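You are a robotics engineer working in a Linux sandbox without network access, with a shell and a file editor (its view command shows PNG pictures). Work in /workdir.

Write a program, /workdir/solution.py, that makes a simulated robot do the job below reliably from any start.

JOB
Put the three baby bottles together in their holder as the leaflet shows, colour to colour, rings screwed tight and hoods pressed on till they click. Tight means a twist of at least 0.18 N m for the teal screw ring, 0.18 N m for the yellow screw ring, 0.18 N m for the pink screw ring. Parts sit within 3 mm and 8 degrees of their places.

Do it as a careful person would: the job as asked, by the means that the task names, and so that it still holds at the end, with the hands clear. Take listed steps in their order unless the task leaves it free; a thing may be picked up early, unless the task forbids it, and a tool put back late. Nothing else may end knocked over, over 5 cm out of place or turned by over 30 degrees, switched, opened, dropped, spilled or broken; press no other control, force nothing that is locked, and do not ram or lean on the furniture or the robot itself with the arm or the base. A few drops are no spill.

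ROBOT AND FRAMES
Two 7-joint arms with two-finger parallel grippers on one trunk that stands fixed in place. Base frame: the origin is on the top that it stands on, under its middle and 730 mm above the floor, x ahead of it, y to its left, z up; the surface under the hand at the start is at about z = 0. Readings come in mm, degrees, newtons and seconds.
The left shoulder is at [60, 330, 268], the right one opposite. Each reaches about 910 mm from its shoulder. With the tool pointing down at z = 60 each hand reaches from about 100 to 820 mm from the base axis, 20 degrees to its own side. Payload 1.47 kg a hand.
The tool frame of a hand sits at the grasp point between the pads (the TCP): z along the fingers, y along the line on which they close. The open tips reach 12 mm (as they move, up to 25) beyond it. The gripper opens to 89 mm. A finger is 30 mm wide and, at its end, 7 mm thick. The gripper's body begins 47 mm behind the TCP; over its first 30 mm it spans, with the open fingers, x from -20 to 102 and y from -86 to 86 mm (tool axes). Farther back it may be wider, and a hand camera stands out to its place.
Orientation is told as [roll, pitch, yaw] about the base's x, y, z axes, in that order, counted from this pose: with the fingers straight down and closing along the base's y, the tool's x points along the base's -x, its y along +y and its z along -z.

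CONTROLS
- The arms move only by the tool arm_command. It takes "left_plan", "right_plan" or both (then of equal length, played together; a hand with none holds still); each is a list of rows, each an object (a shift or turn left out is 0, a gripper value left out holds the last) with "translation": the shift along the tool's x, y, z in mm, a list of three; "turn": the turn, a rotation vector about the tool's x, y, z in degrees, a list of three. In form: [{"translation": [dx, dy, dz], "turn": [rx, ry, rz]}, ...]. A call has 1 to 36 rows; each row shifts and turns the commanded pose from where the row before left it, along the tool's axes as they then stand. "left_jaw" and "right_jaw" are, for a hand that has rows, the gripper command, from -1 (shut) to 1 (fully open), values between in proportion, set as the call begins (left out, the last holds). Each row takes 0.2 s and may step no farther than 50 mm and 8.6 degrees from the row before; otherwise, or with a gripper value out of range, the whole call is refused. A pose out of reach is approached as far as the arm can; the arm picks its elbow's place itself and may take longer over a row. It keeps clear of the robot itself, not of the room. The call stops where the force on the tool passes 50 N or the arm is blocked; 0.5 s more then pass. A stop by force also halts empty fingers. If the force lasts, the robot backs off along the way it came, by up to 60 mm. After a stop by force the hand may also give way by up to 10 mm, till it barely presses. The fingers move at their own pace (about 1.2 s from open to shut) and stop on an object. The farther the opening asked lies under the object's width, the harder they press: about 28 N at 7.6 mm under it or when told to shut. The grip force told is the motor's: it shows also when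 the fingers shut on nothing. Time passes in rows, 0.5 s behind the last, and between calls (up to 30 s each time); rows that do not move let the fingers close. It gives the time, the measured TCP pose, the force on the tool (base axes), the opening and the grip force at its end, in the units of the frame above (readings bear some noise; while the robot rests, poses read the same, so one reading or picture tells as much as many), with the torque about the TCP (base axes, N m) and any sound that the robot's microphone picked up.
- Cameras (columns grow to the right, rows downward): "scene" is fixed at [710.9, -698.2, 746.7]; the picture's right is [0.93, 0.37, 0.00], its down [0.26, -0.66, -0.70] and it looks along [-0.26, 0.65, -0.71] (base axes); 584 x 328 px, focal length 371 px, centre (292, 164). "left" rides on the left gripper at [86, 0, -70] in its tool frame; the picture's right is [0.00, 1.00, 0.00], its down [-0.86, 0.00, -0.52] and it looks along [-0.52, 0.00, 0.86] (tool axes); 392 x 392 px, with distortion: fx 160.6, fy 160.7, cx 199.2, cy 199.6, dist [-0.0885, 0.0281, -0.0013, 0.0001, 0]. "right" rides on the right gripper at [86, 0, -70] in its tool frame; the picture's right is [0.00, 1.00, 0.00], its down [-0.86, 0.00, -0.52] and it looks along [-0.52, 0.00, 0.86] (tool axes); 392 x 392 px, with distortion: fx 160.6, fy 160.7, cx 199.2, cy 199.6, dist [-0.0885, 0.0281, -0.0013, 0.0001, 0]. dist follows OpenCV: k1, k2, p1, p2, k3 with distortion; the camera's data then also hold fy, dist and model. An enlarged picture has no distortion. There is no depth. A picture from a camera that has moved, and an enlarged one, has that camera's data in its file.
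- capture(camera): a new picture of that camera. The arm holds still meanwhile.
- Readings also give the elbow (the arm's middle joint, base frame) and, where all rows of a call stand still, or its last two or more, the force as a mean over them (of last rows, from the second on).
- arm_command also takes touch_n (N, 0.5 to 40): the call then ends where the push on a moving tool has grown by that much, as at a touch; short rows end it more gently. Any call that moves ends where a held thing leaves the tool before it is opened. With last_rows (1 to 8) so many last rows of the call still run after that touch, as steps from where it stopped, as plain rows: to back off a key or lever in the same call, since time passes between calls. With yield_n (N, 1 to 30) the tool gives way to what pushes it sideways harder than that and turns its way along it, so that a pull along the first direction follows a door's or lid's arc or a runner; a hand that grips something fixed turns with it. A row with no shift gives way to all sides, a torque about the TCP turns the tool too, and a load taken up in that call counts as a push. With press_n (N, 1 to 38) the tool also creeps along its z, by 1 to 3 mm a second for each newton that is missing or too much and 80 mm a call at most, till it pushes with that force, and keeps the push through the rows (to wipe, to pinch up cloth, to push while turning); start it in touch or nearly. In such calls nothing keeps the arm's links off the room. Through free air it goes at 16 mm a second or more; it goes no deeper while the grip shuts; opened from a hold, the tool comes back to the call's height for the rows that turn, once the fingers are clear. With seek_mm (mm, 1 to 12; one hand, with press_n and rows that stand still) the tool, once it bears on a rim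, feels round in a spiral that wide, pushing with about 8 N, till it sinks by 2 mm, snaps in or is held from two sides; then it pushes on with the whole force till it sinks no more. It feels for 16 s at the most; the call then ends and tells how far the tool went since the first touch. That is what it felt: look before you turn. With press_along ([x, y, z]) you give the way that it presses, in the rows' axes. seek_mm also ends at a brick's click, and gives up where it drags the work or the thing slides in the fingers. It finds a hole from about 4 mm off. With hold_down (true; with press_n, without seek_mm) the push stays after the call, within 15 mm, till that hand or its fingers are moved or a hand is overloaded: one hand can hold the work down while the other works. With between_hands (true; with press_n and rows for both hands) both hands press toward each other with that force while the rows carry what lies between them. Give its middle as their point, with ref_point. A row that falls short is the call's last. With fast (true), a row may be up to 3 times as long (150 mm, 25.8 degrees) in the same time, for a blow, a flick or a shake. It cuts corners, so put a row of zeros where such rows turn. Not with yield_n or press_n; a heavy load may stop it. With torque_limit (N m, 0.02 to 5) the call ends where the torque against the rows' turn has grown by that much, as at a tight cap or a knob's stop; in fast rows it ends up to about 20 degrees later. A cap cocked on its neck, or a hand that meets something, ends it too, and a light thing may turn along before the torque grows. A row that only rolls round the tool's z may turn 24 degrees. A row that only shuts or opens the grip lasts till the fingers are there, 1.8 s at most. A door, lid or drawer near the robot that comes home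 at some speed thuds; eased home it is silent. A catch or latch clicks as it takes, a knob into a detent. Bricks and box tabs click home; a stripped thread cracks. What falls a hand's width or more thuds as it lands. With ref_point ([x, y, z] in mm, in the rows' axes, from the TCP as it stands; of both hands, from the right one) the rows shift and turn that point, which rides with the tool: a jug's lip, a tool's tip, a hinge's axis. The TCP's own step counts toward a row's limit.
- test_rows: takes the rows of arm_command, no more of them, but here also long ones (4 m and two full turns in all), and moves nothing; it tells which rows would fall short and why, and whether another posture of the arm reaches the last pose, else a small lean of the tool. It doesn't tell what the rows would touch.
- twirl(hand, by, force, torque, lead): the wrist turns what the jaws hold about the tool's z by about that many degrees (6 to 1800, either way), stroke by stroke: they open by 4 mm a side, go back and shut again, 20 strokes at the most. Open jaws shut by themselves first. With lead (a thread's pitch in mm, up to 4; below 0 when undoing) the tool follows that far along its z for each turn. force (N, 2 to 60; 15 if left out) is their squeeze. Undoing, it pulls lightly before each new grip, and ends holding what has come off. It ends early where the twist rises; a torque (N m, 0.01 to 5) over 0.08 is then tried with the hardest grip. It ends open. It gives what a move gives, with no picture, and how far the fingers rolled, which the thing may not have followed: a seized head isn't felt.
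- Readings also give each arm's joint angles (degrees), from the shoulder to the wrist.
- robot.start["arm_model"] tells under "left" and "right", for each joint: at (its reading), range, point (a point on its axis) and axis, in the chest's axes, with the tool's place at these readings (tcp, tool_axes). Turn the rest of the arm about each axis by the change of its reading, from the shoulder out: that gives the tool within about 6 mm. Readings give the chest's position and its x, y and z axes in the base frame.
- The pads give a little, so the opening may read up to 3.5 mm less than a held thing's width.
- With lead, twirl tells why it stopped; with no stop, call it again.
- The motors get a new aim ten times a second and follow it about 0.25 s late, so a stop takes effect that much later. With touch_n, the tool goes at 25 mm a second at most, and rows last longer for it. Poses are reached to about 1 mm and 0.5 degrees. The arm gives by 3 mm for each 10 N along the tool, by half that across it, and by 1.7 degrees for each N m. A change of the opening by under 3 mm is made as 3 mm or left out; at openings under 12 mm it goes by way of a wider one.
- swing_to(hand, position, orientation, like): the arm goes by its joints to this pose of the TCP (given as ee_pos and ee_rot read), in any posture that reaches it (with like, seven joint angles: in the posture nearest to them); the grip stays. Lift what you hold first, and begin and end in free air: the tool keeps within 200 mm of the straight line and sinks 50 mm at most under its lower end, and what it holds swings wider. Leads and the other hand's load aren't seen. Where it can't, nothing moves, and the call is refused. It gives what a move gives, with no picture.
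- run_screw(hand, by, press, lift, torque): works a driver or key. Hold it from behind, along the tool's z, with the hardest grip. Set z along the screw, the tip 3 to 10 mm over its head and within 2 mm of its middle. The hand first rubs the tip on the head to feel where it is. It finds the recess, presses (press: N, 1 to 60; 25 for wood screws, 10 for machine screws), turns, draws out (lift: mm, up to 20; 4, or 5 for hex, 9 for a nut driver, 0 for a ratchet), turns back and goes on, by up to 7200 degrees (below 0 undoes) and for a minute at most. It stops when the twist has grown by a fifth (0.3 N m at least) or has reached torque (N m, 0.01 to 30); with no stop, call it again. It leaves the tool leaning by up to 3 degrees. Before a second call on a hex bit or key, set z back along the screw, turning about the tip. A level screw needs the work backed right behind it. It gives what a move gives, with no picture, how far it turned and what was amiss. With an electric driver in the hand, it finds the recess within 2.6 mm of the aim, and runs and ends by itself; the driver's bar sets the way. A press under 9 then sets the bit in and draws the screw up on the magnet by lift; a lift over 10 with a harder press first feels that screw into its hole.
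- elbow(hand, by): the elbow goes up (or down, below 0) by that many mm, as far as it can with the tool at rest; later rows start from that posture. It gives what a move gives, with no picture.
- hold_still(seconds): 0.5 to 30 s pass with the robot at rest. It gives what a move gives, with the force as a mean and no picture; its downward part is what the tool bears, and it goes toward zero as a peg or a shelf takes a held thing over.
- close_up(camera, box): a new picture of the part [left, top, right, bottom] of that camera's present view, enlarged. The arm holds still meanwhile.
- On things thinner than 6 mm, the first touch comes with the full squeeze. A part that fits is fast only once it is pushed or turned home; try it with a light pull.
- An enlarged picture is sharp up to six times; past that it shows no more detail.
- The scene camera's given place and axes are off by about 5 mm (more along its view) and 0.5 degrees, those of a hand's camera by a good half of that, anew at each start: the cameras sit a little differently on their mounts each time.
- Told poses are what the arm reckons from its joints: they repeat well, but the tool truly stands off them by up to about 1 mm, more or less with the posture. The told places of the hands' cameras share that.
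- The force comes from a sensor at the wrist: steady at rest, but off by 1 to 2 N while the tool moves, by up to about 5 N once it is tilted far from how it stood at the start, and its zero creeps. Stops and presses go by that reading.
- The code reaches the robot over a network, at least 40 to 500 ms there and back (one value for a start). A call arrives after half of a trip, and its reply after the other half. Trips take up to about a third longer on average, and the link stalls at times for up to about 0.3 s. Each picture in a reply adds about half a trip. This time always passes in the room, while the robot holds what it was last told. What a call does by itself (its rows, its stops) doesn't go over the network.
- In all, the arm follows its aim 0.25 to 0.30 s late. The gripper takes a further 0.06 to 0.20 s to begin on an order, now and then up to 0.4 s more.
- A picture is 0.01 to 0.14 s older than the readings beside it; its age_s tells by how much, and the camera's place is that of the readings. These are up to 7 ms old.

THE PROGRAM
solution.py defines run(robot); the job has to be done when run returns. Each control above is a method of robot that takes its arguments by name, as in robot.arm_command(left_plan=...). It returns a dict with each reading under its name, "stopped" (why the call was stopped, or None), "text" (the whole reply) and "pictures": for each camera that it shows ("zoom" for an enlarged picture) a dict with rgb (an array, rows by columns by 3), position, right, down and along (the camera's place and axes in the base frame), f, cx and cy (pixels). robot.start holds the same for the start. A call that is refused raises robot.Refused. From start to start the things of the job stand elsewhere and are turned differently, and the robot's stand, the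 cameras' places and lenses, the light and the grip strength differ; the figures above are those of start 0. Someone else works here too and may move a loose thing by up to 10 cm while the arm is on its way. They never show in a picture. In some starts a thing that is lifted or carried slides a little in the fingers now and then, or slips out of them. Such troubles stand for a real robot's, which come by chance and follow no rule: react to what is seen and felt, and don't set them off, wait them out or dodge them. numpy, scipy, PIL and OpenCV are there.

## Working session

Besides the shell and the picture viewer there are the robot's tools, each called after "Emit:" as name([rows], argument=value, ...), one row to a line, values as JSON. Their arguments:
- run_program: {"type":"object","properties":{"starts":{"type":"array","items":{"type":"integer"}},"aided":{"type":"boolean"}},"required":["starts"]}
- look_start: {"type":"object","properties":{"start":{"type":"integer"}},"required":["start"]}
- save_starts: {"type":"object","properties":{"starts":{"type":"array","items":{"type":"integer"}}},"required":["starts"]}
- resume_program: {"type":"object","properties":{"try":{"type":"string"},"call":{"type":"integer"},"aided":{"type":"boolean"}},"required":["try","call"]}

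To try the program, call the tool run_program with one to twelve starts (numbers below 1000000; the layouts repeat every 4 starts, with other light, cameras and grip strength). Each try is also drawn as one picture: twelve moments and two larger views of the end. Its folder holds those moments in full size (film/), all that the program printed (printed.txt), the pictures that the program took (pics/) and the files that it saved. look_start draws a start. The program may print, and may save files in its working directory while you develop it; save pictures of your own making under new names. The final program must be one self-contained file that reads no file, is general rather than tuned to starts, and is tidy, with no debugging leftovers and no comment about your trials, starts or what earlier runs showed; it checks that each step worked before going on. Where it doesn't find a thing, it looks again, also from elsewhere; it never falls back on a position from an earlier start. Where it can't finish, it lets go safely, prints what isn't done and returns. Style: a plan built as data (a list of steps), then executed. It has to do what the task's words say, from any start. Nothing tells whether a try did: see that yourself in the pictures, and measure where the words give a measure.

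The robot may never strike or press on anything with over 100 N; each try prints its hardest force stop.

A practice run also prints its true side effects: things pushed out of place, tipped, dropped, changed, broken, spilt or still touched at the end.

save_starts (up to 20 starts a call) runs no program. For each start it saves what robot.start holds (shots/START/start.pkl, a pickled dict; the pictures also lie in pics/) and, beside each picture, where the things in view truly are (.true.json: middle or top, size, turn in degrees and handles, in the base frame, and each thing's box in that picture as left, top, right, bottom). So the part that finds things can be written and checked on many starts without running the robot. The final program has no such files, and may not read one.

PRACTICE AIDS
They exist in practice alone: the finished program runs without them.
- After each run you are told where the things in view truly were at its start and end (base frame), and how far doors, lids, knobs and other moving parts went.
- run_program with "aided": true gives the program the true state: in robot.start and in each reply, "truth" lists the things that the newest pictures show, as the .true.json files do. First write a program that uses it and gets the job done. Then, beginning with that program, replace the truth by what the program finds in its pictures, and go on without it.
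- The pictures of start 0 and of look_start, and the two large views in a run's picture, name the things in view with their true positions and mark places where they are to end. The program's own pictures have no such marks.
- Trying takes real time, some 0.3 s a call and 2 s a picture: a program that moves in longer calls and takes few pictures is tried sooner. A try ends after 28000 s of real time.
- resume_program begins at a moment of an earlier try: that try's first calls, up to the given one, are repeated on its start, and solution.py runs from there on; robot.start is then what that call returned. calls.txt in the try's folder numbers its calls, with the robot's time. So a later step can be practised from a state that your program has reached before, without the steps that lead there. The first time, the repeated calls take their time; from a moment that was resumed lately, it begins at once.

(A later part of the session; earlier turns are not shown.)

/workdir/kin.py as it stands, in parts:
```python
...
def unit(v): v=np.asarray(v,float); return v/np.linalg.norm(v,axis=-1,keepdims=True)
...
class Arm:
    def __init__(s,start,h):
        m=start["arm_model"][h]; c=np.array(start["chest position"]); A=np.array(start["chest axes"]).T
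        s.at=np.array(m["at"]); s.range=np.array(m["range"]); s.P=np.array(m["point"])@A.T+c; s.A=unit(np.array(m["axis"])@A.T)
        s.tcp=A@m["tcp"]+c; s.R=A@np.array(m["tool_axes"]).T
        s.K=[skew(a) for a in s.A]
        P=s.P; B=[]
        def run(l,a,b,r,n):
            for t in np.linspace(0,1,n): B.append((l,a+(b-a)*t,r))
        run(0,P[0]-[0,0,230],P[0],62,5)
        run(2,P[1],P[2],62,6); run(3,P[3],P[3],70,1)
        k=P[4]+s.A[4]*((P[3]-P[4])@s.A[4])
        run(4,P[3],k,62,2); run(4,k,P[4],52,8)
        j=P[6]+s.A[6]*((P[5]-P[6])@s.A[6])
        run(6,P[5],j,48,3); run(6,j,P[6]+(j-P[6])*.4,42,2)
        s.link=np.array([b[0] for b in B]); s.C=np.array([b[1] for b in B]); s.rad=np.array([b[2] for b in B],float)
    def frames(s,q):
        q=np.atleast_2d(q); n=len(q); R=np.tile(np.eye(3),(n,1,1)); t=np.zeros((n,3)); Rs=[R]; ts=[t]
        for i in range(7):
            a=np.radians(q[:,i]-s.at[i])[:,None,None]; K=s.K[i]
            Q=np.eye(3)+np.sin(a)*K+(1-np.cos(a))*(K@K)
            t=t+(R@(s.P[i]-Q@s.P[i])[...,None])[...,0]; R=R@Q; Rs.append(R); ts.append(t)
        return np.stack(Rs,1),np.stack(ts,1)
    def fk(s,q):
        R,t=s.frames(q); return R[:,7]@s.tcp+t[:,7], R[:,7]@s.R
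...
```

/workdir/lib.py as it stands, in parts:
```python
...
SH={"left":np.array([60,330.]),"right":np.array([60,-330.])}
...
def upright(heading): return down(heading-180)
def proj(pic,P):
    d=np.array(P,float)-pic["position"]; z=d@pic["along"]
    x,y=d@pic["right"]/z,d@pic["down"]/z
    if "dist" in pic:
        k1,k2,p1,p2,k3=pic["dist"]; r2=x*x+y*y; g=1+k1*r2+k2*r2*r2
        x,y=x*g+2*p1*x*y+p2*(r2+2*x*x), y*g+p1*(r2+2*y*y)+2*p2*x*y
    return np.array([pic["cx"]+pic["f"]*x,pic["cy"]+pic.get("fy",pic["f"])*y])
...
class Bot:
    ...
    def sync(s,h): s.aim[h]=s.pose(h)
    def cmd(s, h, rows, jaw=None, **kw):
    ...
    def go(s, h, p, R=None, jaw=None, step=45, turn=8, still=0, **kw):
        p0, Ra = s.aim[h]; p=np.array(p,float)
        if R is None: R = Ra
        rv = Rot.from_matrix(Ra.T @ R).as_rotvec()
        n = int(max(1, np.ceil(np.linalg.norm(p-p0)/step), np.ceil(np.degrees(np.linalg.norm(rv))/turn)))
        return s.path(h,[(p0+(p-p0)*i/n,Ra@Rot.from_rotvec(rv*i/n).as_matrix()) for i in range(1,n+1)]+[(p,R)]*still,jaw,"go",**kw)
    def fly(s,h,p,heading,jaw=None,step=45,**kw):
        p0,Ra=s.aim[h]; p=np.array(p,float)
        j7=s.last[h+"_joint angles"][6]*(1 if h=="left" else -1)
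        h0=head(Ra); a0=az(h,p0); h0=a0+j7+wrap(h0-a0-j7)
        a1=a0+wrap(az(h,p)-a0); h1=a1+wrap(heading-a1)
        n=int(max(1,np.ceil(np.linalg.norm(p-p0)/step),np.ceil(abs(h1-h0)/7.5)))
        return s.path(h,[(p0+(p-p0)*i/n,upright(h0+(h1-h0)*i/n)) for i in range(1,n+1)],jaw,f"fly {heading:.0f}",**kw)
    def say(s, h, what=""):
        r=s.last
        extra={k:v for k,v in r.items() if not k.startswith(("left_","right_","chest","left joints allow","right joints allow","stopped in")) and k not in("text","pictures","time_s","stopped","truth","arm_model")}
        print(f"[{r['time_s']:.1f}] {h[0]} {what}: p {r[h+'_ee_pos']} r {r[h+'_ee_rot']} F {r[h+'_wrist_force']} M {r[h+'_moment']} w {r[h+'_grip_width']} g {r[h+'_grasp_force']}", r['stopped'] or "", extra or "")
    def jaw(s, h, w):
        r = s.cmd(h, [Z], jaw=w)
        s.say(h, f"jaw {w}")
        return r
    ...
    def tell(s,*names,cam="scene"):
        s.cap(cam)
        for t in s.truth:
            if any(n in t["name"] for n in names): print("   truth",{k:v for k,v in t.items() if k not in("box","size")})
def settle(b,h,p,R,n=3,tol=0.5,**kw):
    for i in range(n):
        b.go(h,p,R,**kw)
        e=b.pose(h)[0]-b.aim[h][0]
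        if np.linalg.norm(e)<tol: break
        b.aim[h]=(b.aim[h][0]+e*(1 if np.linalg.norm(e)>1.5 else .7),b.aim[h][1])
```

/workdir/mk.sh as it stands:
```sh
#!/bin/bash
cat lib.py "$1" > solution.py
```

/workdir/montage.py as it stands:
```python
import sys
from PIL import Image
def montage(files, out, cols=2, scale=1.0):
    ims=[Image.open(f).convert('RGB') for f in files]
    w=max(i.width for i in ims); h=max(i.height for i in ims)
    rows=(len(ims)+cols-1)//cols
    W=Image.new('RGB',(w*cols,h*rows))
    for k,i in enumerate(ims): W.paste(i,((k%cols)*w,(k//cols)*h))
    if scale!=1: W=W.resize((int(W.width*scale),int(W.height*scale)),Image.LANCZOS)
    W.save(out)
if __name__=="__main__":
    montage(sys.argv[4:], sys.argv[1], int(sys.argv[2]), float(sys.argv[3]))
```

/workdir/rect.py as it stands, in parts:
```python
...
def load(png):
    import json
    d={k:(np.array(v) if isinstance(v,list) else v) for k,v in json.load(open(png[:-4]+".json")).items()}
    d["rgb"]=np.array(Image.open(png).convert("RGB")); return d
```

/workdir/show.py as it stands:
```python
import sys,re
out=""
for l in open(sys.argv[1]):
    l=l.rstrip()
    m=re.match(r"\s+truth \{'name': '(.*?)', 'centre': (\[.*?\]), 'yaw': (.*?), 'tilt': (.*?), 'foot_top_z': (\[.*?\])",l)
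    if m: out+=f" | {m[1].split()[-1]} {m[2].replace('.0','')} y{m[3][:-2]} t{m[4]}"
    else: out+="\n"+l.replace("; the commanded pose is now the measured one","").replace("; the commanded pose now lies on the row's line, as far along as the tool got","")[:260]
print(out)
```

Emit:
run_program(starts=[2], aided=true)

```text
start 2: the program ran to its end; ended at 22 s after 16 calls; force stops 0; side effects: none; picture: runs/016_start2/film.png
truly, at the start (base frame, mm): bottle holder middle [404.0, -66.0, 26.0], turned 135.0 degrees; teal vented bottle middle [577.0, -317.0, 57.0], turned 135.0 degrees; vent tube middle [595.0, -179.0, 43.0], turned 135.0 degrees; bottle nipple middle [200.0, 34.0, 29.0], turned 135.0 degrees; yellow vented bottle middle [637.0, -377.0, 57.0], turned 135.0 degrees; vent tube middle [655.0, -240.0, 43.0], turned 135.0 degrees; bottle nipple middle [140.0, 94.0, 29.0], turned 135.0 degrees; pink vented bottle middle [517.0, -257.0, 57.0], turned 135.0 degrees; vent tube middle [715.0, -300.0, 43.0], turned 135.0 degrees; bottle nipple middle [80.0, 154.0, 29.0], turned 135.0 degrees; teal screw ring middle [140.0, 214.0, 20.0], turned 45.0 degrees; teal bottle hood middle [324.0, 157.0, 33.0], turned 45.0 degrees; yellow screw ring middle [260.0, 94.0, 20.0], turned 45.0 degrees; yellow bottle hood middle [264.0, 217.0, 33.0], turned 45.0 degrees; pink screw ring middle [200.0, 154.0, 20.0], turned 45.0 degrees; pink bottle hood middle [204.0, 278.0, 33.0], turned 45.0 degrees
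truly, at the end (base frame, mm): bottle holder middle [404.0, -66.0, 26.0], turned 135.0 degrees; teal vented bottle middle [577.0, -317.0, 57.0], turned 135.0 degrees; vent tube middle [595.0, -179.0, 43.0], turned 135.0 degrees; bottle nipple middle [200.0, 34.0, 29.0], turned 135.0 degrees; yellow vented bottle middle [637.0, -377.0, 57.0], turned 135.0 degrees; vent tube middle [655.0, -240.0, 43.0], turned 135.0 degrees; bottle nipple middle [140.0, 94.0, 29.0], turned 135.0 degrees; pink vented bottle middle [517.0, -257.0, 57.0], turned 135.0 degrees; vent tube middle [715.0, -300.0, 43.0], turned 135.0 degrees; bottle nipple middle [80.0, 154.0, 29.0], turned 135.0 degrees; teal screw ring middle [140.0, 214.0, 20.0], turned 45.0 degrees; teal bottle hood middle [324.0, 157.0, 33.0], turned 45.0 degrees; yellow screw ring middle [260.0, 94.0, 20.0], turned 45.0 degrees; yellow bottle hood middle [264.0, 217.0, 33.0], turned 45.0 degrees; pink screw ring middle [200.0, 154.0, 20.0], turned 45.0 degrees; pink bottle hood middle [204.0, 278.0, 33.0], turned 45.0 degrees
[3.9] l swing: p [531.2, 330.0, 236.4] r [-0.1, 0.0, -180.0] F [-0.3, -0.1, 0.3] M [0.02, -0.05, -0.01] w 88.8 g 0.0  
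  J [9.7, 0.0, -9.7, 115.5, -0.2, 64.4, 0.2]
[9.4] r swing: p [298.3, 3.5, 503.3] r [0.2, -51.4, 106.9] F [0.9, 0.1, -0.3] M [0.04, 0.08, 0.09] w 88.8 g 0.0  
  J [14.8, -26.7, 8.7, 113.0, 55.0, 87.6, 96.4]
refused it found no way there; nothing moved
[12.4] r swing: p [334.0, 124.9, 328.6] r [0.1, -53.8, 143.0] F [1.1, -0.1, -0.6] M [0.06, 0.15, 0.07] w 88.8 g 0.1  
  J [30.5, 15.2, 8.4, 94.0, 49.3, 89.3, 66.8]
[16.3] r swing: p [531.0, -329.2, 235.7] r [0.1, 0.0, 179.9] F [0.4, 0.1, 0.2] M [-0.01, 0.06, 0.0] w 88.8 g 0.0  
  J [10.0, 0.1, -9.8, 115.6, -0.1, 64.3, 0.3]
[19.1] l swing: p [298.4, -3.8, 503.3] r [-0.3, -51.3, -106.5] F [-0.4, 0.2, -0.4] M [-0.04, -0.03, 0.03] w 88.8 g 0.0  
  J [13.5, -26.8, 9.7, 113.0, 55.4, 87.9, 96.5]
refused it found no way there; nothing moved
[21.6] l swing: p [154.8, -120.2, 502.0] r [-0.1, -29.9, -114.4] F [-0.7, 0.1, -0.1] M [-0.02, -0.09, 0.04] w 88.8 g 0.0  
  J [24.9, -19.6, 31.5, 96.4, 35.4, 84.0, 123.3]
```

```bash
cd /workdir/runs/016_start2 && python ../../montage.py ../../pics/m.png 3 1.0 L0.png L2.png S0.png R0.png R2.png S1.png
```

```text
(no output)
```

View /workdir/pics/m.png

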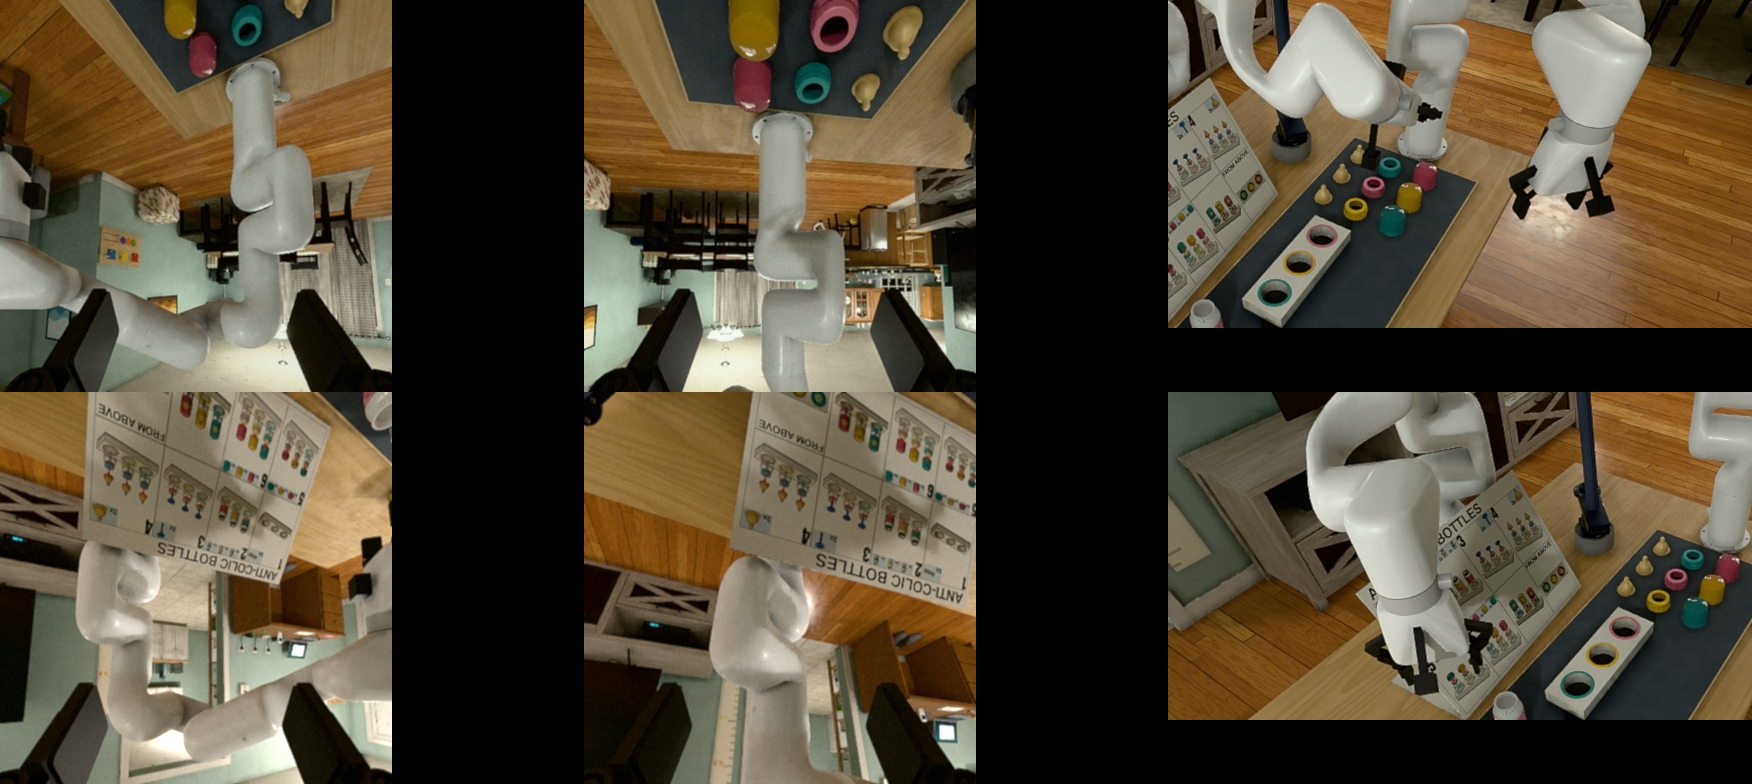

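```bash
cd /workdir && cat > t5.py <<'EOF'
import pickle,cv2
from kin import *
from lib import *
d=pickle.load(open("runs/016_start2/start.pkl","rb"))
# canonical model: zero posture, right arm
for h in SH:
    a=Arm(d,h); R,t=a.frames(np.zeros(7))
    print(h); print(np.round([R[0,i]@a.P[i]+t[0,i] for i in range(7)],1)); print(np.round([R[0,i]@a.A[i] for i in range(7)],2)); print(np.round(a.fk(np.zeros(7))[0],1),np.round(a.fk(np.zeros(7))[1],2))
def plane(pic,o,e1,e2,r1,r2,s=1.3):
    us=np.arange(*r1,1/s); vs=np.arange(r2[1],r2[0],-1/s); U,V=np.meshgrid(us,vs); P=o+U[...,None]*e1+V[...,None]*e2
    D=P-pic["position"]; z=D@pic["along"]
    im=cv2.remap(pic["rgb"],(pic["cx"]+pic["f"]*(D@pic["right"])/z-.5).astype(np.float32),(pic["cy"]+pic["f"]*(D@pic["down"])/z-.5).astype(np.float32),cv2.INTER_CUBIC); o_=im.copy()
    for u in range(r1[0],r1[1],50): x=int((u-r1[0])*s); cv2.line(o_,(x,0),(x,9999),(255,0,0),1); cv2.putText(o_,str(u),(x,12),0,.4,(255,255,0),1)
    for v in range(r2[0],r2[1],50): y=int((r2[1]-v)*s); cv2.line(o_,(0,y),(9999,y),(255,0,0),1); cv2.putText(o_,str(v),(0,y),0,.4,(255,255,0),1)
    return cv2.addWeighted(im,.5,o_,.5,0)
ims=[]
for n,h in (("L2","left"),("L0","left"),("R0","right")):
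    pic,st=pickle.load(open(f"runs/016_start2/{n}.pkl","rb")); o=np.r_[SH[h],268]; v=o-pic["position"]; v[2]=0; v=unit(v); e=np.cross(v,[0,0,1])
    print(n,st[h+"_joint angles"],v)
    ims.append(plane(pic,o,e,np.array([0,0,1.]),(-200,200),(-300,400)))
Image.fromarray(np.hstack(ims)).save("pics/m.png")
EOF
python t5.py
```

```text
left
[[  60.1  330.   268. ]
 [  60.1  330.   268. ]
 [  60.1  330.   561. ]
 [ 112.6  330.   561. ]
 [  35.2  330.   903.5]
 [  35.2  330.   903.5]
 [ -40.9  330.  1000.4]]
[[ 0.  0. -1.]
 [ 0.  1.  0.]
 [-0.  0. -1.]
 [-0.  1. -0.]
 [-0.  0. -1.]
 [-0.  1. -0.]
 [-0.  0. -1.]]
[[ -40.8  330.  1150.2]] [[[-1.  0.  0.]
  [-0. -1. -0.]
  [ 0. -0.  1.]]]
right
[[  60.1 -330.   268. ]
 [  60.1 -330.   268. ]
 [  60.1 -330.   561.1]
 [ 112.6 -330.   561. ]
 [  35.1 -330.   903.5]
 [  35.1 -330.   903.5]
 [ -40.8 -330.  1000.5]]
[[ 0.  0.  1.]
 [ 0.  1.  0.]
 [ 0.  0.  1.]
 [ 0.  1.  0.]
 [ 0.  0.  1.]
 [ 0.  1. -0.]
 [ 0.  0.  1.]]
[[ -40.8 -330.  1150.3]] [[[-1. -0.  0.]
  [ 0. -1.  0.]
  [ 0.  0.  1.]]]
L2 [9.7, 0.0, -9.7, 115.6, -0.2, 64.4, 0.1] [-0.800506    0.59932474  0.        ]
L0 [9.7, 0.0, -9.7, 115.5, -0.2, 64.4, 0.1] [-0.53312641  0.8460356   0.        ]
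R0 [10.0, 0.0, -9.8, 115.6, -0.1, 64.3, 0.3] [-0.53143019 -0.84710209  0.        ]
```

View /workdir/pics/m.png

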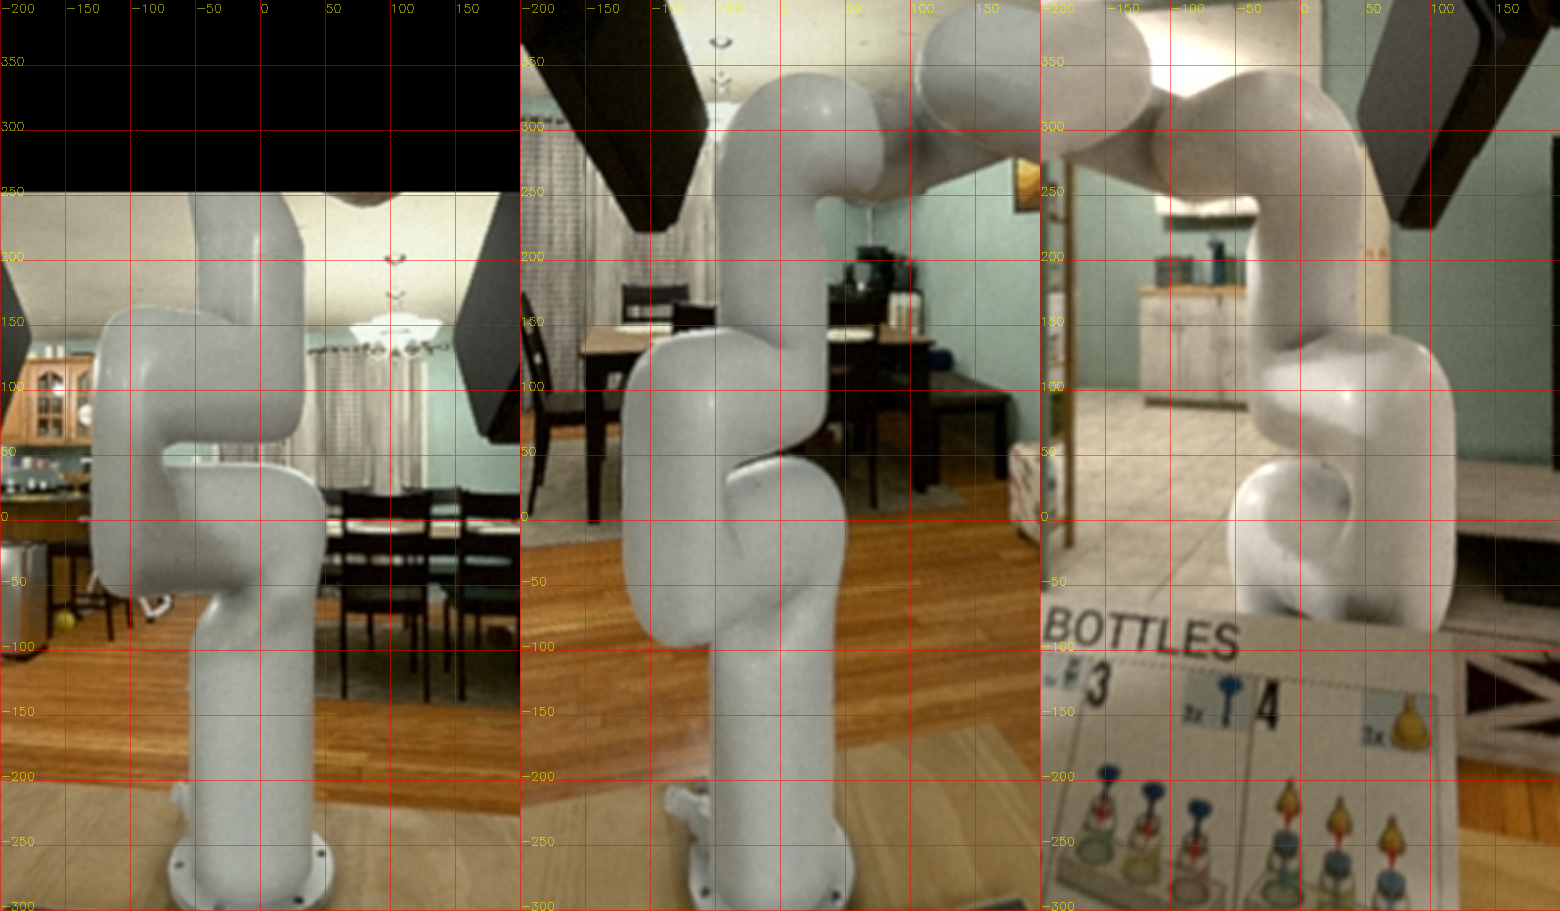

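```bash
cd /workdir && cat > e10.py <<'EOF'
def run(robot):
    b = Bot(robot); h="left"
    b.go(h,b.aim[h][0]+[0,0,40]); b.sync(h)
    settle(b,h,[431.5,17,138],upright(0))
    b.jaw(h,30)
    b.cmd(h,[Z]*8,press_n=12); b.say(h,"press")
    for P,n in ((12,5),(25,5),(38,8)):
        for i in range(n):
            r=b.cmd(h,[{"turn":[0,0,4]}]*3+[Z]*2,press_n=P,hold_down=True); b.say(h,f"turn {P}")
            b.tell("yellow screw","yellow vent")
EOF
./mk.sh e10.py
```

```text
(no output)
```

Emit:
resume_program(try="runs/011_start1", call=116, aided=true)

```text
start 1: the program ran to its end; ended at 249 s after 42 calls; force stops 0; side effects: wb ring yellow is still touched; picture: runs/017_start1/film.png
truly, at the start (base frame, mm): bottle holder middle [431.0, 17.0, 26.0], turned 91.0 degrees; teal vented bottle middle [379.0, -283.0, 57.0], turned 91.0 degrees; vent tube middle [489.0, -197.0, 43.0], turned 91.0 degrees; bottle nipple middle [354.0, 232.0, 29.0], turned 91.0 degrees; yellow vented bottle middle [380.0, -368.0, 57.0], turned 91.0 degrees; vent tube middle [489.0, -282.0, 43.0], turned 91.0 degrees; bottle nipple middle [353.0, 317.0, 29.0], turned 91.0 degrees; pink vented bottle middle [379.0, -198.0, 57.0], turned 91.0 degrees; vent tube middle [490.0, -367.0, 43.0], turned 91.0 degrees; bottle nipple middle [352.0, 402.0, 29.0], turned 91.0 degrees; teal screw ring middle [437.0, 402.0, 20.0], turned 1.0 degrees; teal bottle hood middle [529.0, 233.0, 33.0], turned 1.0 degrees; yellow screw ring middle [439.0, 232.0, 20.0], turned 1.0 degrees; yellow bottle hood middle [528.0, 318.0, 33.0], turned 1.0 degrees; pink screw ring middle [438.0, 317.0, 20.0], turned 1.0 degrees; pink bottle hood middle [527.0, 403.0, 33.0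], turned 1.0 degrees
truly, at the end (base frame, mm): bottle holder middle [436.0, 15.0, 26.0], turned 90.0 degrees; teal vented bottle middle [352.0, -182.0, 57.0], turned 129.0 degrees; vent tube middle [489.0, -197.0, 43.0], turned 91.0 degrees; bottle nipple middle [440.0, 11.0, 135.0], turned -35.0 degrees; yellow vented bottle middle [438.0, 14.0, 64.0], turned -40.0 degrees; bottle nipple middle [354.0, 316.0, 29.0], turned 91.0 degrees; pink vented bottle middle [282.0, -58.0, 26.0], turned -178.0 degrees; vent tube middle [491.0, -367.0, 43.0], turned 91.0 degrees; bottle nipple middle [353.0, 401.0, 29.0], turned 91.0 degrees; teal screw ring middle [438.0, 402.0, 20.0], turned 1.0 degrees; teal bottle hood middle [530.0, 233.0, 33.0], turned 1.0 degrees; yellow screw ring middle [439.0, 12.0, 111.0], turned -131.0 degrees; yellow bottle hood middle [529.0, 318.0, 33.0], turned 1.0 degrees; pink screw ring middle [439.0, 317.0, 20.0], turned 1.0 degrees; pink bottle hood middle [528.0, 403.0, 33.0], turned 1.0 degrees; grey project board middle [472.0, 17.0, 23.0], turned 91.0 degrees
 w 46.0 g 28.4  
   truth {'name': 'yellow vented bottle', 'centre': [435.0, 17.0, 63.0], 'yaw': 25.0, 'tilt': 1, 'foot_top_z': [14.0, 111.0]}
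   truth {'name': 'yellow screw ring', 'centre': [436.0, 17.0, 111.0], 'yaw': -66.0, 'tilt': 1, 'foot_top_z': [99.0, 122.0]}
[235.0] l turn 38: p [430.5, 12.8, 135.3] r [0.8, -0.5, 24.8] F [-14.7, 7.1, 39.0] M [0.6, 0.6, 0.45] w 46.7 g 28.2  
   truth {'name': 'yellow vented bottle', 'centre': [435.0, 16.0, 63.0], 'yaw': 15.0, 'tilt': 2, 'foot_top_z': [14.0, 112.0]}
   truth {'name': 'yellow screw ring', 'centre': [437.0, 16.0, 111.0], 'yaw': -76.0, 'tilt': 2, 'foot_top_z': [99.0, 122.0]}
[237.7] l turn 38: p [431.3, 14.3, 135.3] r [0.7, -0.2, 12.8] F [-13.1, 7.9, 38.3] M [0.65, 0.48, 0.43] w 46.7 g 27.5  
   truth {'name': 'yellow vented bottle', 'centre': [436.0, 16.0, 63.0], 'yaw': 2.0, 'tilt': 2, 'foot_top_z': [14.0, 112.0]}
   truth {'name': 'yellow screw ring', 'centre': [438.0, 16.0, 111.0], 'yaw': -88.0, 'tilt': 2, 'foot_top_z': [99.0, 123.0]}
[240.4] l turn 38: p [431.4, 14.7, 135.3] r [0.8, -0.2, 0.8] F [-11.9, 8.3, 36.5] M [0.58, 0.46, 0.44] w 46.7 g 28.3  
   truth {'name': 'yellow vented bottle', 'centre': [437.0, 16.0, 63.0], 'yaw': -10.0, 'tilt': 2, 'foot_top_z': [14.0, 113.0]}
   truth {'name': 'yellow screw ring', 'centre': [438.0, 15.0, 111.0], 'yaw': -100.0, 'tilt': 2, 'foot_top_z': [99.0, 123.0]}
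[243.1] l turn 38: p [432.0, 15.1, 135.5] r [0.8, -0.4, -11.5] F [-11.9, 9.8, 38.7] M [0.54, 0.41, 0.34] w 47.1 g 27.7  
   truth {'name': 'yellow vented bottle', 'centre': [437.0, 15.0, 63.0], 'yaw': -22.0, 'tilt': 3, 'foot_top_z': [14.0, 113.0]}
   truth {'name': 'yellow screw ring', 'centre': [439.0, 14.0, 111.0], 'yaw': -113.0, 'tilt': 3, 'foot_top_z': [99.0, 123.0]}
[245.7] l turn 38: p [433.8, 15.3, 135.8] r [0.8, -0.5, -23.0] F [-10.0, 9.4, 35.8] M [0.35, 0.12, 0.38] w 47.5 g 28.2  
   truth {'name': 'yellow vented bottle', 'centre': [438.0, 14.0, 64.0], 'yaw': -33.0, 'tilt': 4, 'foot_top_z': [14.0, 114.0]}
   truth {'name': 'yellow screw ring', 'centre': [440.0, 12.0, 111.0], 'yaw': -124.0, 'tilt': 4, 'foot_top_z': [99.0, 124.0]}
[248.4] l turn 38: p [435.5, 14.3, 135.8] r [0.9, -0.7, -35.3] F [-7.5, 9.1, 38.9] M [0.33, 0.13, 0.33] w 46.7 g 28.1  
   truth {'name': 'yellow vented bottle', 'centre': [438.0, 14.0, 64.0], 'yaw': -40.0, 'tilt': 3, 'foot_top_z': [14.0, 113.0]}
   truth {'name': 'yellow screw ring', 'centre': [439.0, 12.0, 111.0], 'yaw': -131.0, 'tilt': 3, 'foot_top_z': [99.0, 123.0]}
```

```bash
cd /workdir && python show.py runs/017_start1/printed.txt
```

```text
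[192.7] l go [430.7  18.3 149.1]: p [430.6, 18.3, 149.6] r [0.1, -0.3, 179.9] F [0.3, 0.1, -0.1] M [-0.03, 0.03, 0.01] w 62.3 g 0.1
[193.9] l go [431.5  17.  138. ]: p [431.5, 16.3, 138.1] r [-0.3, 0.1, 179.9] F [0.2, 0.2, 0.2] M [-0.04, 0.01, 0.01] w 62.3 g 0.1
[195.1] l go [431.5  17.  138. ]: p [432.1, 17.3, 138.2] r [-0.2, 0.1, 180.0] F [0.3, 0.1, 0.2] M [-0.02, 0.02, 0.01] w 62.3 g 0.0
[196.3] l go [431.5  17.  138. ]: p [431.2, 16.3, 138.0] r [-0.2, 0.1, 179.9] F [0.1, 0.2, 0.2] M [-0.04, -0.01, 0.01] w 62.3 g 0.0
[198.1] l jaw 30: p [431.3, 16.4, 138.1] r [-0.3, 0.1, 179.9] F [0.1, 0.3, 0.4] M [-0.02, 0.01, 0.01] w 47.1 g 28.5
[200.7] l press: p [432.3, 15.6, 137.8] r [-0.4, 0.3, 179.9] F [-2.3, 1.7, 12.2] M [0.2, 0.13, 0.02] w 47.1 g 28.0
[202.7] l turn 12: p [432.3, 15.9, 137.7] r [-0.2, 0.4, 168.3] F [-2.0, 1.7, 11.8] M [0.15, 0.04, 0.03] w 47.1 g 27.7 | bottle [433, 16, 63] y61 t1 | ring [433, 16, 111] y49 t1
[205.3] l turn 12: p [432.8, 15.6, 137.6] r [-0.2, 0.4, 156.1] F [-1.7, 1.0, 11.5] M [0.11, -0.02, 0.02] w 47.1 g 28.2 | bottle [433, 16, 63] y61 t1 | ring [434, 15, 111] y37 t1
[208.0] l turn 12: p [432.8, 15.3, 137.9] r [-0.3, 0.4, 144.2] F [-1.4, 2.4, 11.8] M [-0.03, 0.02, 0.03] w 47.1 g 28.2 | bottle [433, 16, 63] y60 t1 | ring [434, 15, 111] y25 t1
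[210.7] l turn 12: p [432.9, 15.2, 137.8] r [-0.3, 0.3, 132.4] F [-2.1, 1.5, 12.1] M [-0.08, 0.12, 0.02] w 47.1 g 27.7 | bottle [433, 16, 63] y60 t1 | ring [434, 15, 111] y13 t1
[213.4] l turn 12: p [433.1, 15.4, 137.7] r [-0.1, 0.3, 120.1] F [-2.4, 1.8, 12.3] M [-0.09, 0.08, 0.03] w 47.1 g 27.5 | bottle [433, 15, 63] y60 t1 | ring [434, 15, 111] y1 t1
[216.0] l turn 25: p [433.7, 14.5, 135.8] r [-0.3, 0.6, 108.3] F [-5.8, 4.6, 24.9] M [0.0, 0.36, 0.05] w 47.1 g 28.0 | bottle [434, 15, 63] y59 t2 | ring [434, 14, 111] y-10 t2
[218.7] l turn 25: p [433.5, 14.7, 135.4] r [-0.2, 0.2, 96.4] F [-6.3, 4.6, 25.5] M [-0.02, 0.46, 0.12] w 47.1 g 27.7 | bottle [434, 15, 63] y57 t1 | ring [434, 14, 111] y-22 t1
[221.4] l turn 25: p [433.6, 15.3, 135.3] r [-0.2, 0.2, 84.4] F [-3.9, 4.5, 23.0] M [0.06, 0.33, 0.13] w 47.1 g 27.6 | bottle [434, 16, 63] y54 t1 | ring [434, 15, 111] y-33 t1
[224.3] l turn 25: p [433.0, 14.2, 135.2] r [-0.3, -0.2, 72.5] F [-4.5, 3.6, 23.4] M [0.19, 0.47, 0.22] w 46.7 g 27.7 | bottle [434, 16, 63] y50 t0 | ring [434, 16, 111] y-41 t0
[227.0] l turn 25: p [431.8, 13.2, 135.4] r [-0.1, -0.2, 60.3] F [-7.3, 2.0, 24.3] M [0.21, 0.42, 0.18] w 45.6 g 28.5 | bottle [434, 17, 63] y45 t0 | ring [434, 17, 111] y-46 t0
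[229.6] l turn 38: p [431.1, 12.5, 135.1] r [0.4, -0.5, 48.6] F [-13.1, 5.7, 38.9] M [0.57, 0.75, 0.31] w 46.0 g 27.9 | bottle [434, 17, 63] y36 t1 | ring [435, 17, 110] y-55 t1
[232.3] l turn 38: p [430.7, 13.0, 135.2] r [0.5, -0.5, 36.6] F [-13.5, 5.2, 37.1] M [0.56, 0.6, 0.39] w 46.0 g 28.4 | bottle [435, 17, 63] y25 t1 | ring [436, 17, 111] y-66 t1
[235.0] l turn 38: p [430.5, 12.8, 135.3] r [0.8, -0.5, 24.8] F [-14.7, 7.1, 39.0] M [0.6, 0.6, 0.45] w 46.7 g 28.2 | bottle [435, 16, 63] y15 t2 | ring [437, 16, 111] y-76 t2
[237.7] l turn 38: p [431.3, 14.3, 135.3] r [0.7, -0.2, 12.8] F [-13.1, 7.9, 38.3] M [0.65, 0.48, 0.43] w 46.7 g 27.5 | bottle [436, 16, 63] y2 t2 | ring [438, 16, 111] y-88 t2
[240.4] l turn 38: p [431.4, 14.7, 135.3] r [0.8, -0.2, 0.8] F [-11.9, 8.3, 36.5] M [0.58, 0.46, 0.44] w 46.7 g 28.3 | bottle [437, 16, 63] y-10 t2 | ring [438, 15, 111] y-100 t2
[243.1] l turn 38: p [432.0, 15.1, 135.5] r [0.8, -0.4, -11.5] F [-11.9, 9.8, 38.7] M [0.54, 0.41, 0.34] w 47.1 g 27.7 | bottle [437, 15, 63] y-22 t3 | ring [439, 14, 111] y-113 t3
[245.7] l turn 38: p [433.8, 15.3, 135.8] r [0.8, -0.5, -23.0] F [-10.0, 9.4, 35.8] M [0.35, 0.12, 0.38] w 47.5 g 28.2 | bottle [438, 14, 64] y-33 t4 | ring [440, 12, 111] y-124 t4
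[248.4] l turn 38: p [435.5, 14.3, 135.8] r [0.9, -0.7, -35.3] F [-7.5, 9.1, 38.9] M [0.33, 0.13, 0.33] w 46.7 g 28.1 | bottle [438, 14, 64] y-40 t3 | ring [439, 12, 111] y-131 t3
```

```bash
cd /workdir && cat > kin2.py <<'EOF'
import numpy as np
from scipy.spatial.transform import Rotation as Rot
def unit(v): v=np.asarray(v,float); return v/np.linalg.norm(v,axis=-1,keepdims=True)
def skew(a): return np.array([[0,-a[2],a[1]],[a[2],0,-a[0]],[-a[1],a[0],0.]])
# link, from, to, radius, count ; straight-up posture, from the shoulder: ahead, inward, up
LINKS=[(0,(0,0,-225),(0,0,-60),50,5),
(1,(0,-2,0),(0,45,0),49,2),
(2,(-19,92,-19),(-19,92,122),29,6),(2,(19,92,-19),(19,92,122),29,6),(2,(0,72,0),(0,72,104),48,4),(2,(0,40,104),(0,0,104),47,2),(2,(0,0,140),(0,0,200),44,3),
(3,(5,0,230),(52,0,293),47,3),
(4,(52,-40,293),(52,-70,293),47,2),(4,(30,-72,340),(0,-60,390),45,2),(4,(-25,-30,420),(-25,0,430),44,2),
(5,(-25,0,460),(-25,0,520),42,3),(5,(-25,20,555),(-25,55,635),42,4),
(6,(-25,0,635),(-101,0,620),45,3),(6,(-101,0,660),(-101,0,720),43,3)]
def hand_balls(w):
    B=[]
    f=w/2
    for s in (1,-1):
        for x in (-8,8):
            for z in (15,3,-9): B.append((x,s*(f+6),z,8))
        B+= [(0,s*(f+9),-24,13),(0,s*(f+24),-38,13),(0,s*(f+39),-53-(w-52)*.4,11),(0,s*54,-72,12)]
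    for z,r in ((-70,26),(-100,30),(-130,35)):
        for y in (-26,0,26): B.append((0,y*(1 if z>-120 else .5),z,r))
    B+=[(-44,0,-92,21),(-44,0,-109,21),(92,0,-82,21),(70,0,-100,10),(50,0,-113,10)]
    return np.array(B,float)
class Arm:
    def __init__(s,start,h):
        m=start["arm_model"][h]; c=np.array(start["chest position"]); A=np.array(start["chest axes"]).T
        s.at=np.array(m["at"]); s.range=np.array(m["range"]); s.P=np.array(m["point"])@A.T+c; s.A=unit(np.array(m["axis"])@A.T)
        s.tcp=A@m["tcp"]+c; s.R=A@np.array(m["tool_axes"]).T
        s.K=[skew(a) for a in s.A]
        R,t=s.frames(np.zeros(7)); R,t=R[0],t[0]
        s.P=np.einsum("kij,kj->ki",R[:7],s.P)+t[:7]; s.A=np.einsum("kij,kj->ki",R[:7],s.A); s.tcp=R[7]@s.tcp+t[7]; s.R=R[7]@s.R; s.at=np.zeros(7); s.K=[skew(a) for a in s.A]
        side=np.array([1,-1 if h=="left" else 1,1]); B=[]
        for l,a,b,r,n in LINKS:
            for p in np.linspace(a,b,n): B.append((l,s.P[1]+A@(p*side),r))
        s.link=np.array([b[0] for b in B]); s.C=np.array([b[1] for b in B]); s.rad=np.array([b[2] for b in B],float)
    def frames(s,q):
        q=np.atleast_2d(q); n=len(q); R=np.tile(np.eye(3),(n,1,1)); t=np.zeros((n,3)); Rs=[R]; ts=[t]
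        for i in range(7):
            a=np.radians(q[:,i]-s.at[i])[:,None,None]; K=s.K[i]
            Q=np.eye(3)+np.sin(a)*K+(1-np.cos(a))*(K@K)
            t=t+(R@(s.P[i]-Q@s.P[i])[...,None])[...,0]; R=R@Q; Rs.append(R); ts.append(t)
        return np.stack(Rs,1),np.stack(ts,1)
    def fk(s,q):
        R,t=s.frames(q); return R[:,7]@s.tcp+t[:,7], R[:,7]@s.R
    def ik(s,p,Rt,q,it=40,free=np.ones(7)):
        q=np.array(np.atleast_2d(q),float)
        for _ in range(it):
            R,t=s.frames(q); x=R[:,7]@s.tcp+t[:,7]; X=R[:,7]@s.R
            ax=np.einsum("nkij,kj->nki",R[:,:7],s.A); pt=np.einsum("nkij,kj->nki",R[:,:7],s.P)+t[:,:7]
            J=np.concatenate([np.cross(ax,x[:,None]-pt)/300,ax],2)*free[:,None]
            e=np.concatenate([(p-x)/300,Rot.from_matrix(Rt@X.transpose(0,2,1)).as_rotvec()],1)
            d=(J@np.linalg.solve(J.transpose(0,2,1)@J+1e-3*np.eye(6),e[...,None]))[...,0]
            d/=np.maximum(1,np.abs(d).max(1,keepdims=True)/.4)
            q=np.clip(q+np.degrees(d),s.range[:,0]+2,s.range[:,1]-2)
        return q,np.linalg.norm(e,axis=1)*300
    def balls(s,q,w=52):
        R,t=s.frames(q)
        C=np.einsum("nkij,kj->nki",R[:,s.link],s.C)+t[:,s.link]
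        H=hand_balls(w); x=R[:,7]@s.tcp+t[:,7]; X=R[:,7]@s.R
        return np.concatenate([C,np.einsum("nij,kj->nki",X,H[:,:3])+x[:,None]],1),np.r_[s.rad,H[:,3]]
def gap(C1,r1,C2,r2):
    return (np.linalg.norm(C1[...,:,None,:]-C2[...,None,:,:],axis=-1)-r1[:,None]-r2).min((-1,-2))
EOF
cat > ov.py <<'EOF'
import pickle,cv2,sys
from kin2 import *
from lib import *
def overlay(pic,st,A,s=1.5):
    im=cv2.resize(pic["rgb"],None,fx=s,fy=s,interpolation=cv2.INTER_CUBIC); 
    for h in SH:
        C,r=A[h].balls(np.array(st[h+"_joint angles"]),st[h+"_grip_width"]); m=np.zeros(im.shape[:2],np.uint8)
        for c,rr in zip(C[0],r):
            d=(c-pic["position"]); 
            if d@pic["along"]<120: continue
            n=unit(d); e1=unit(np.cross(n,[0.1,0.2,1])); e2=np.cross(n,e1); t=np.linspace(0,6.283,24)
            P=[proj(pic,c+rr*(np.cos(a)*e1+np.sin(a)*e2))*s for a in t]
            cv2.fillPoly(m,[np.int32(P)],255)
        cv2.drawContours(im,cv2.findContours(m,cv2.RETR_LIST,cv2.CHAIN_APPROX_NONE)[0],-1,(255,0,0) if h=="left" else (0,80,255),1)
    return im
if __name__=="__main__":
    d=pickle.load(open("runs/016_start2/start.pkl","rb")); A={h:Arm(d,h) for h in SH}
    fs=[]
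    for n in ["L0","R0","S0","S1"]:
        pic,st=pickle.load(open(f"runs/016_start2/{n}.pkl","rb")); Image.fromarray(overlay(pic,st,A)).save(f"pics/o{n}.png"); fs.append(f"pics/o{n}.png")
    for n,k in [("as",1),("as",3)]:
        pic,st,_=pickle.load(open(f"runs/015_start{k}/{n}.pkl","rb")); Image.fromarray(overlay(pic,st,A)).save(f"pics/o{n}{k}.png"); fs.append(f"pics/o{n}{k}.png")
    from montage import montage; montage(fs,"pics/m.png",2)
EOF
python ov.py
```

```text
(no output)
```

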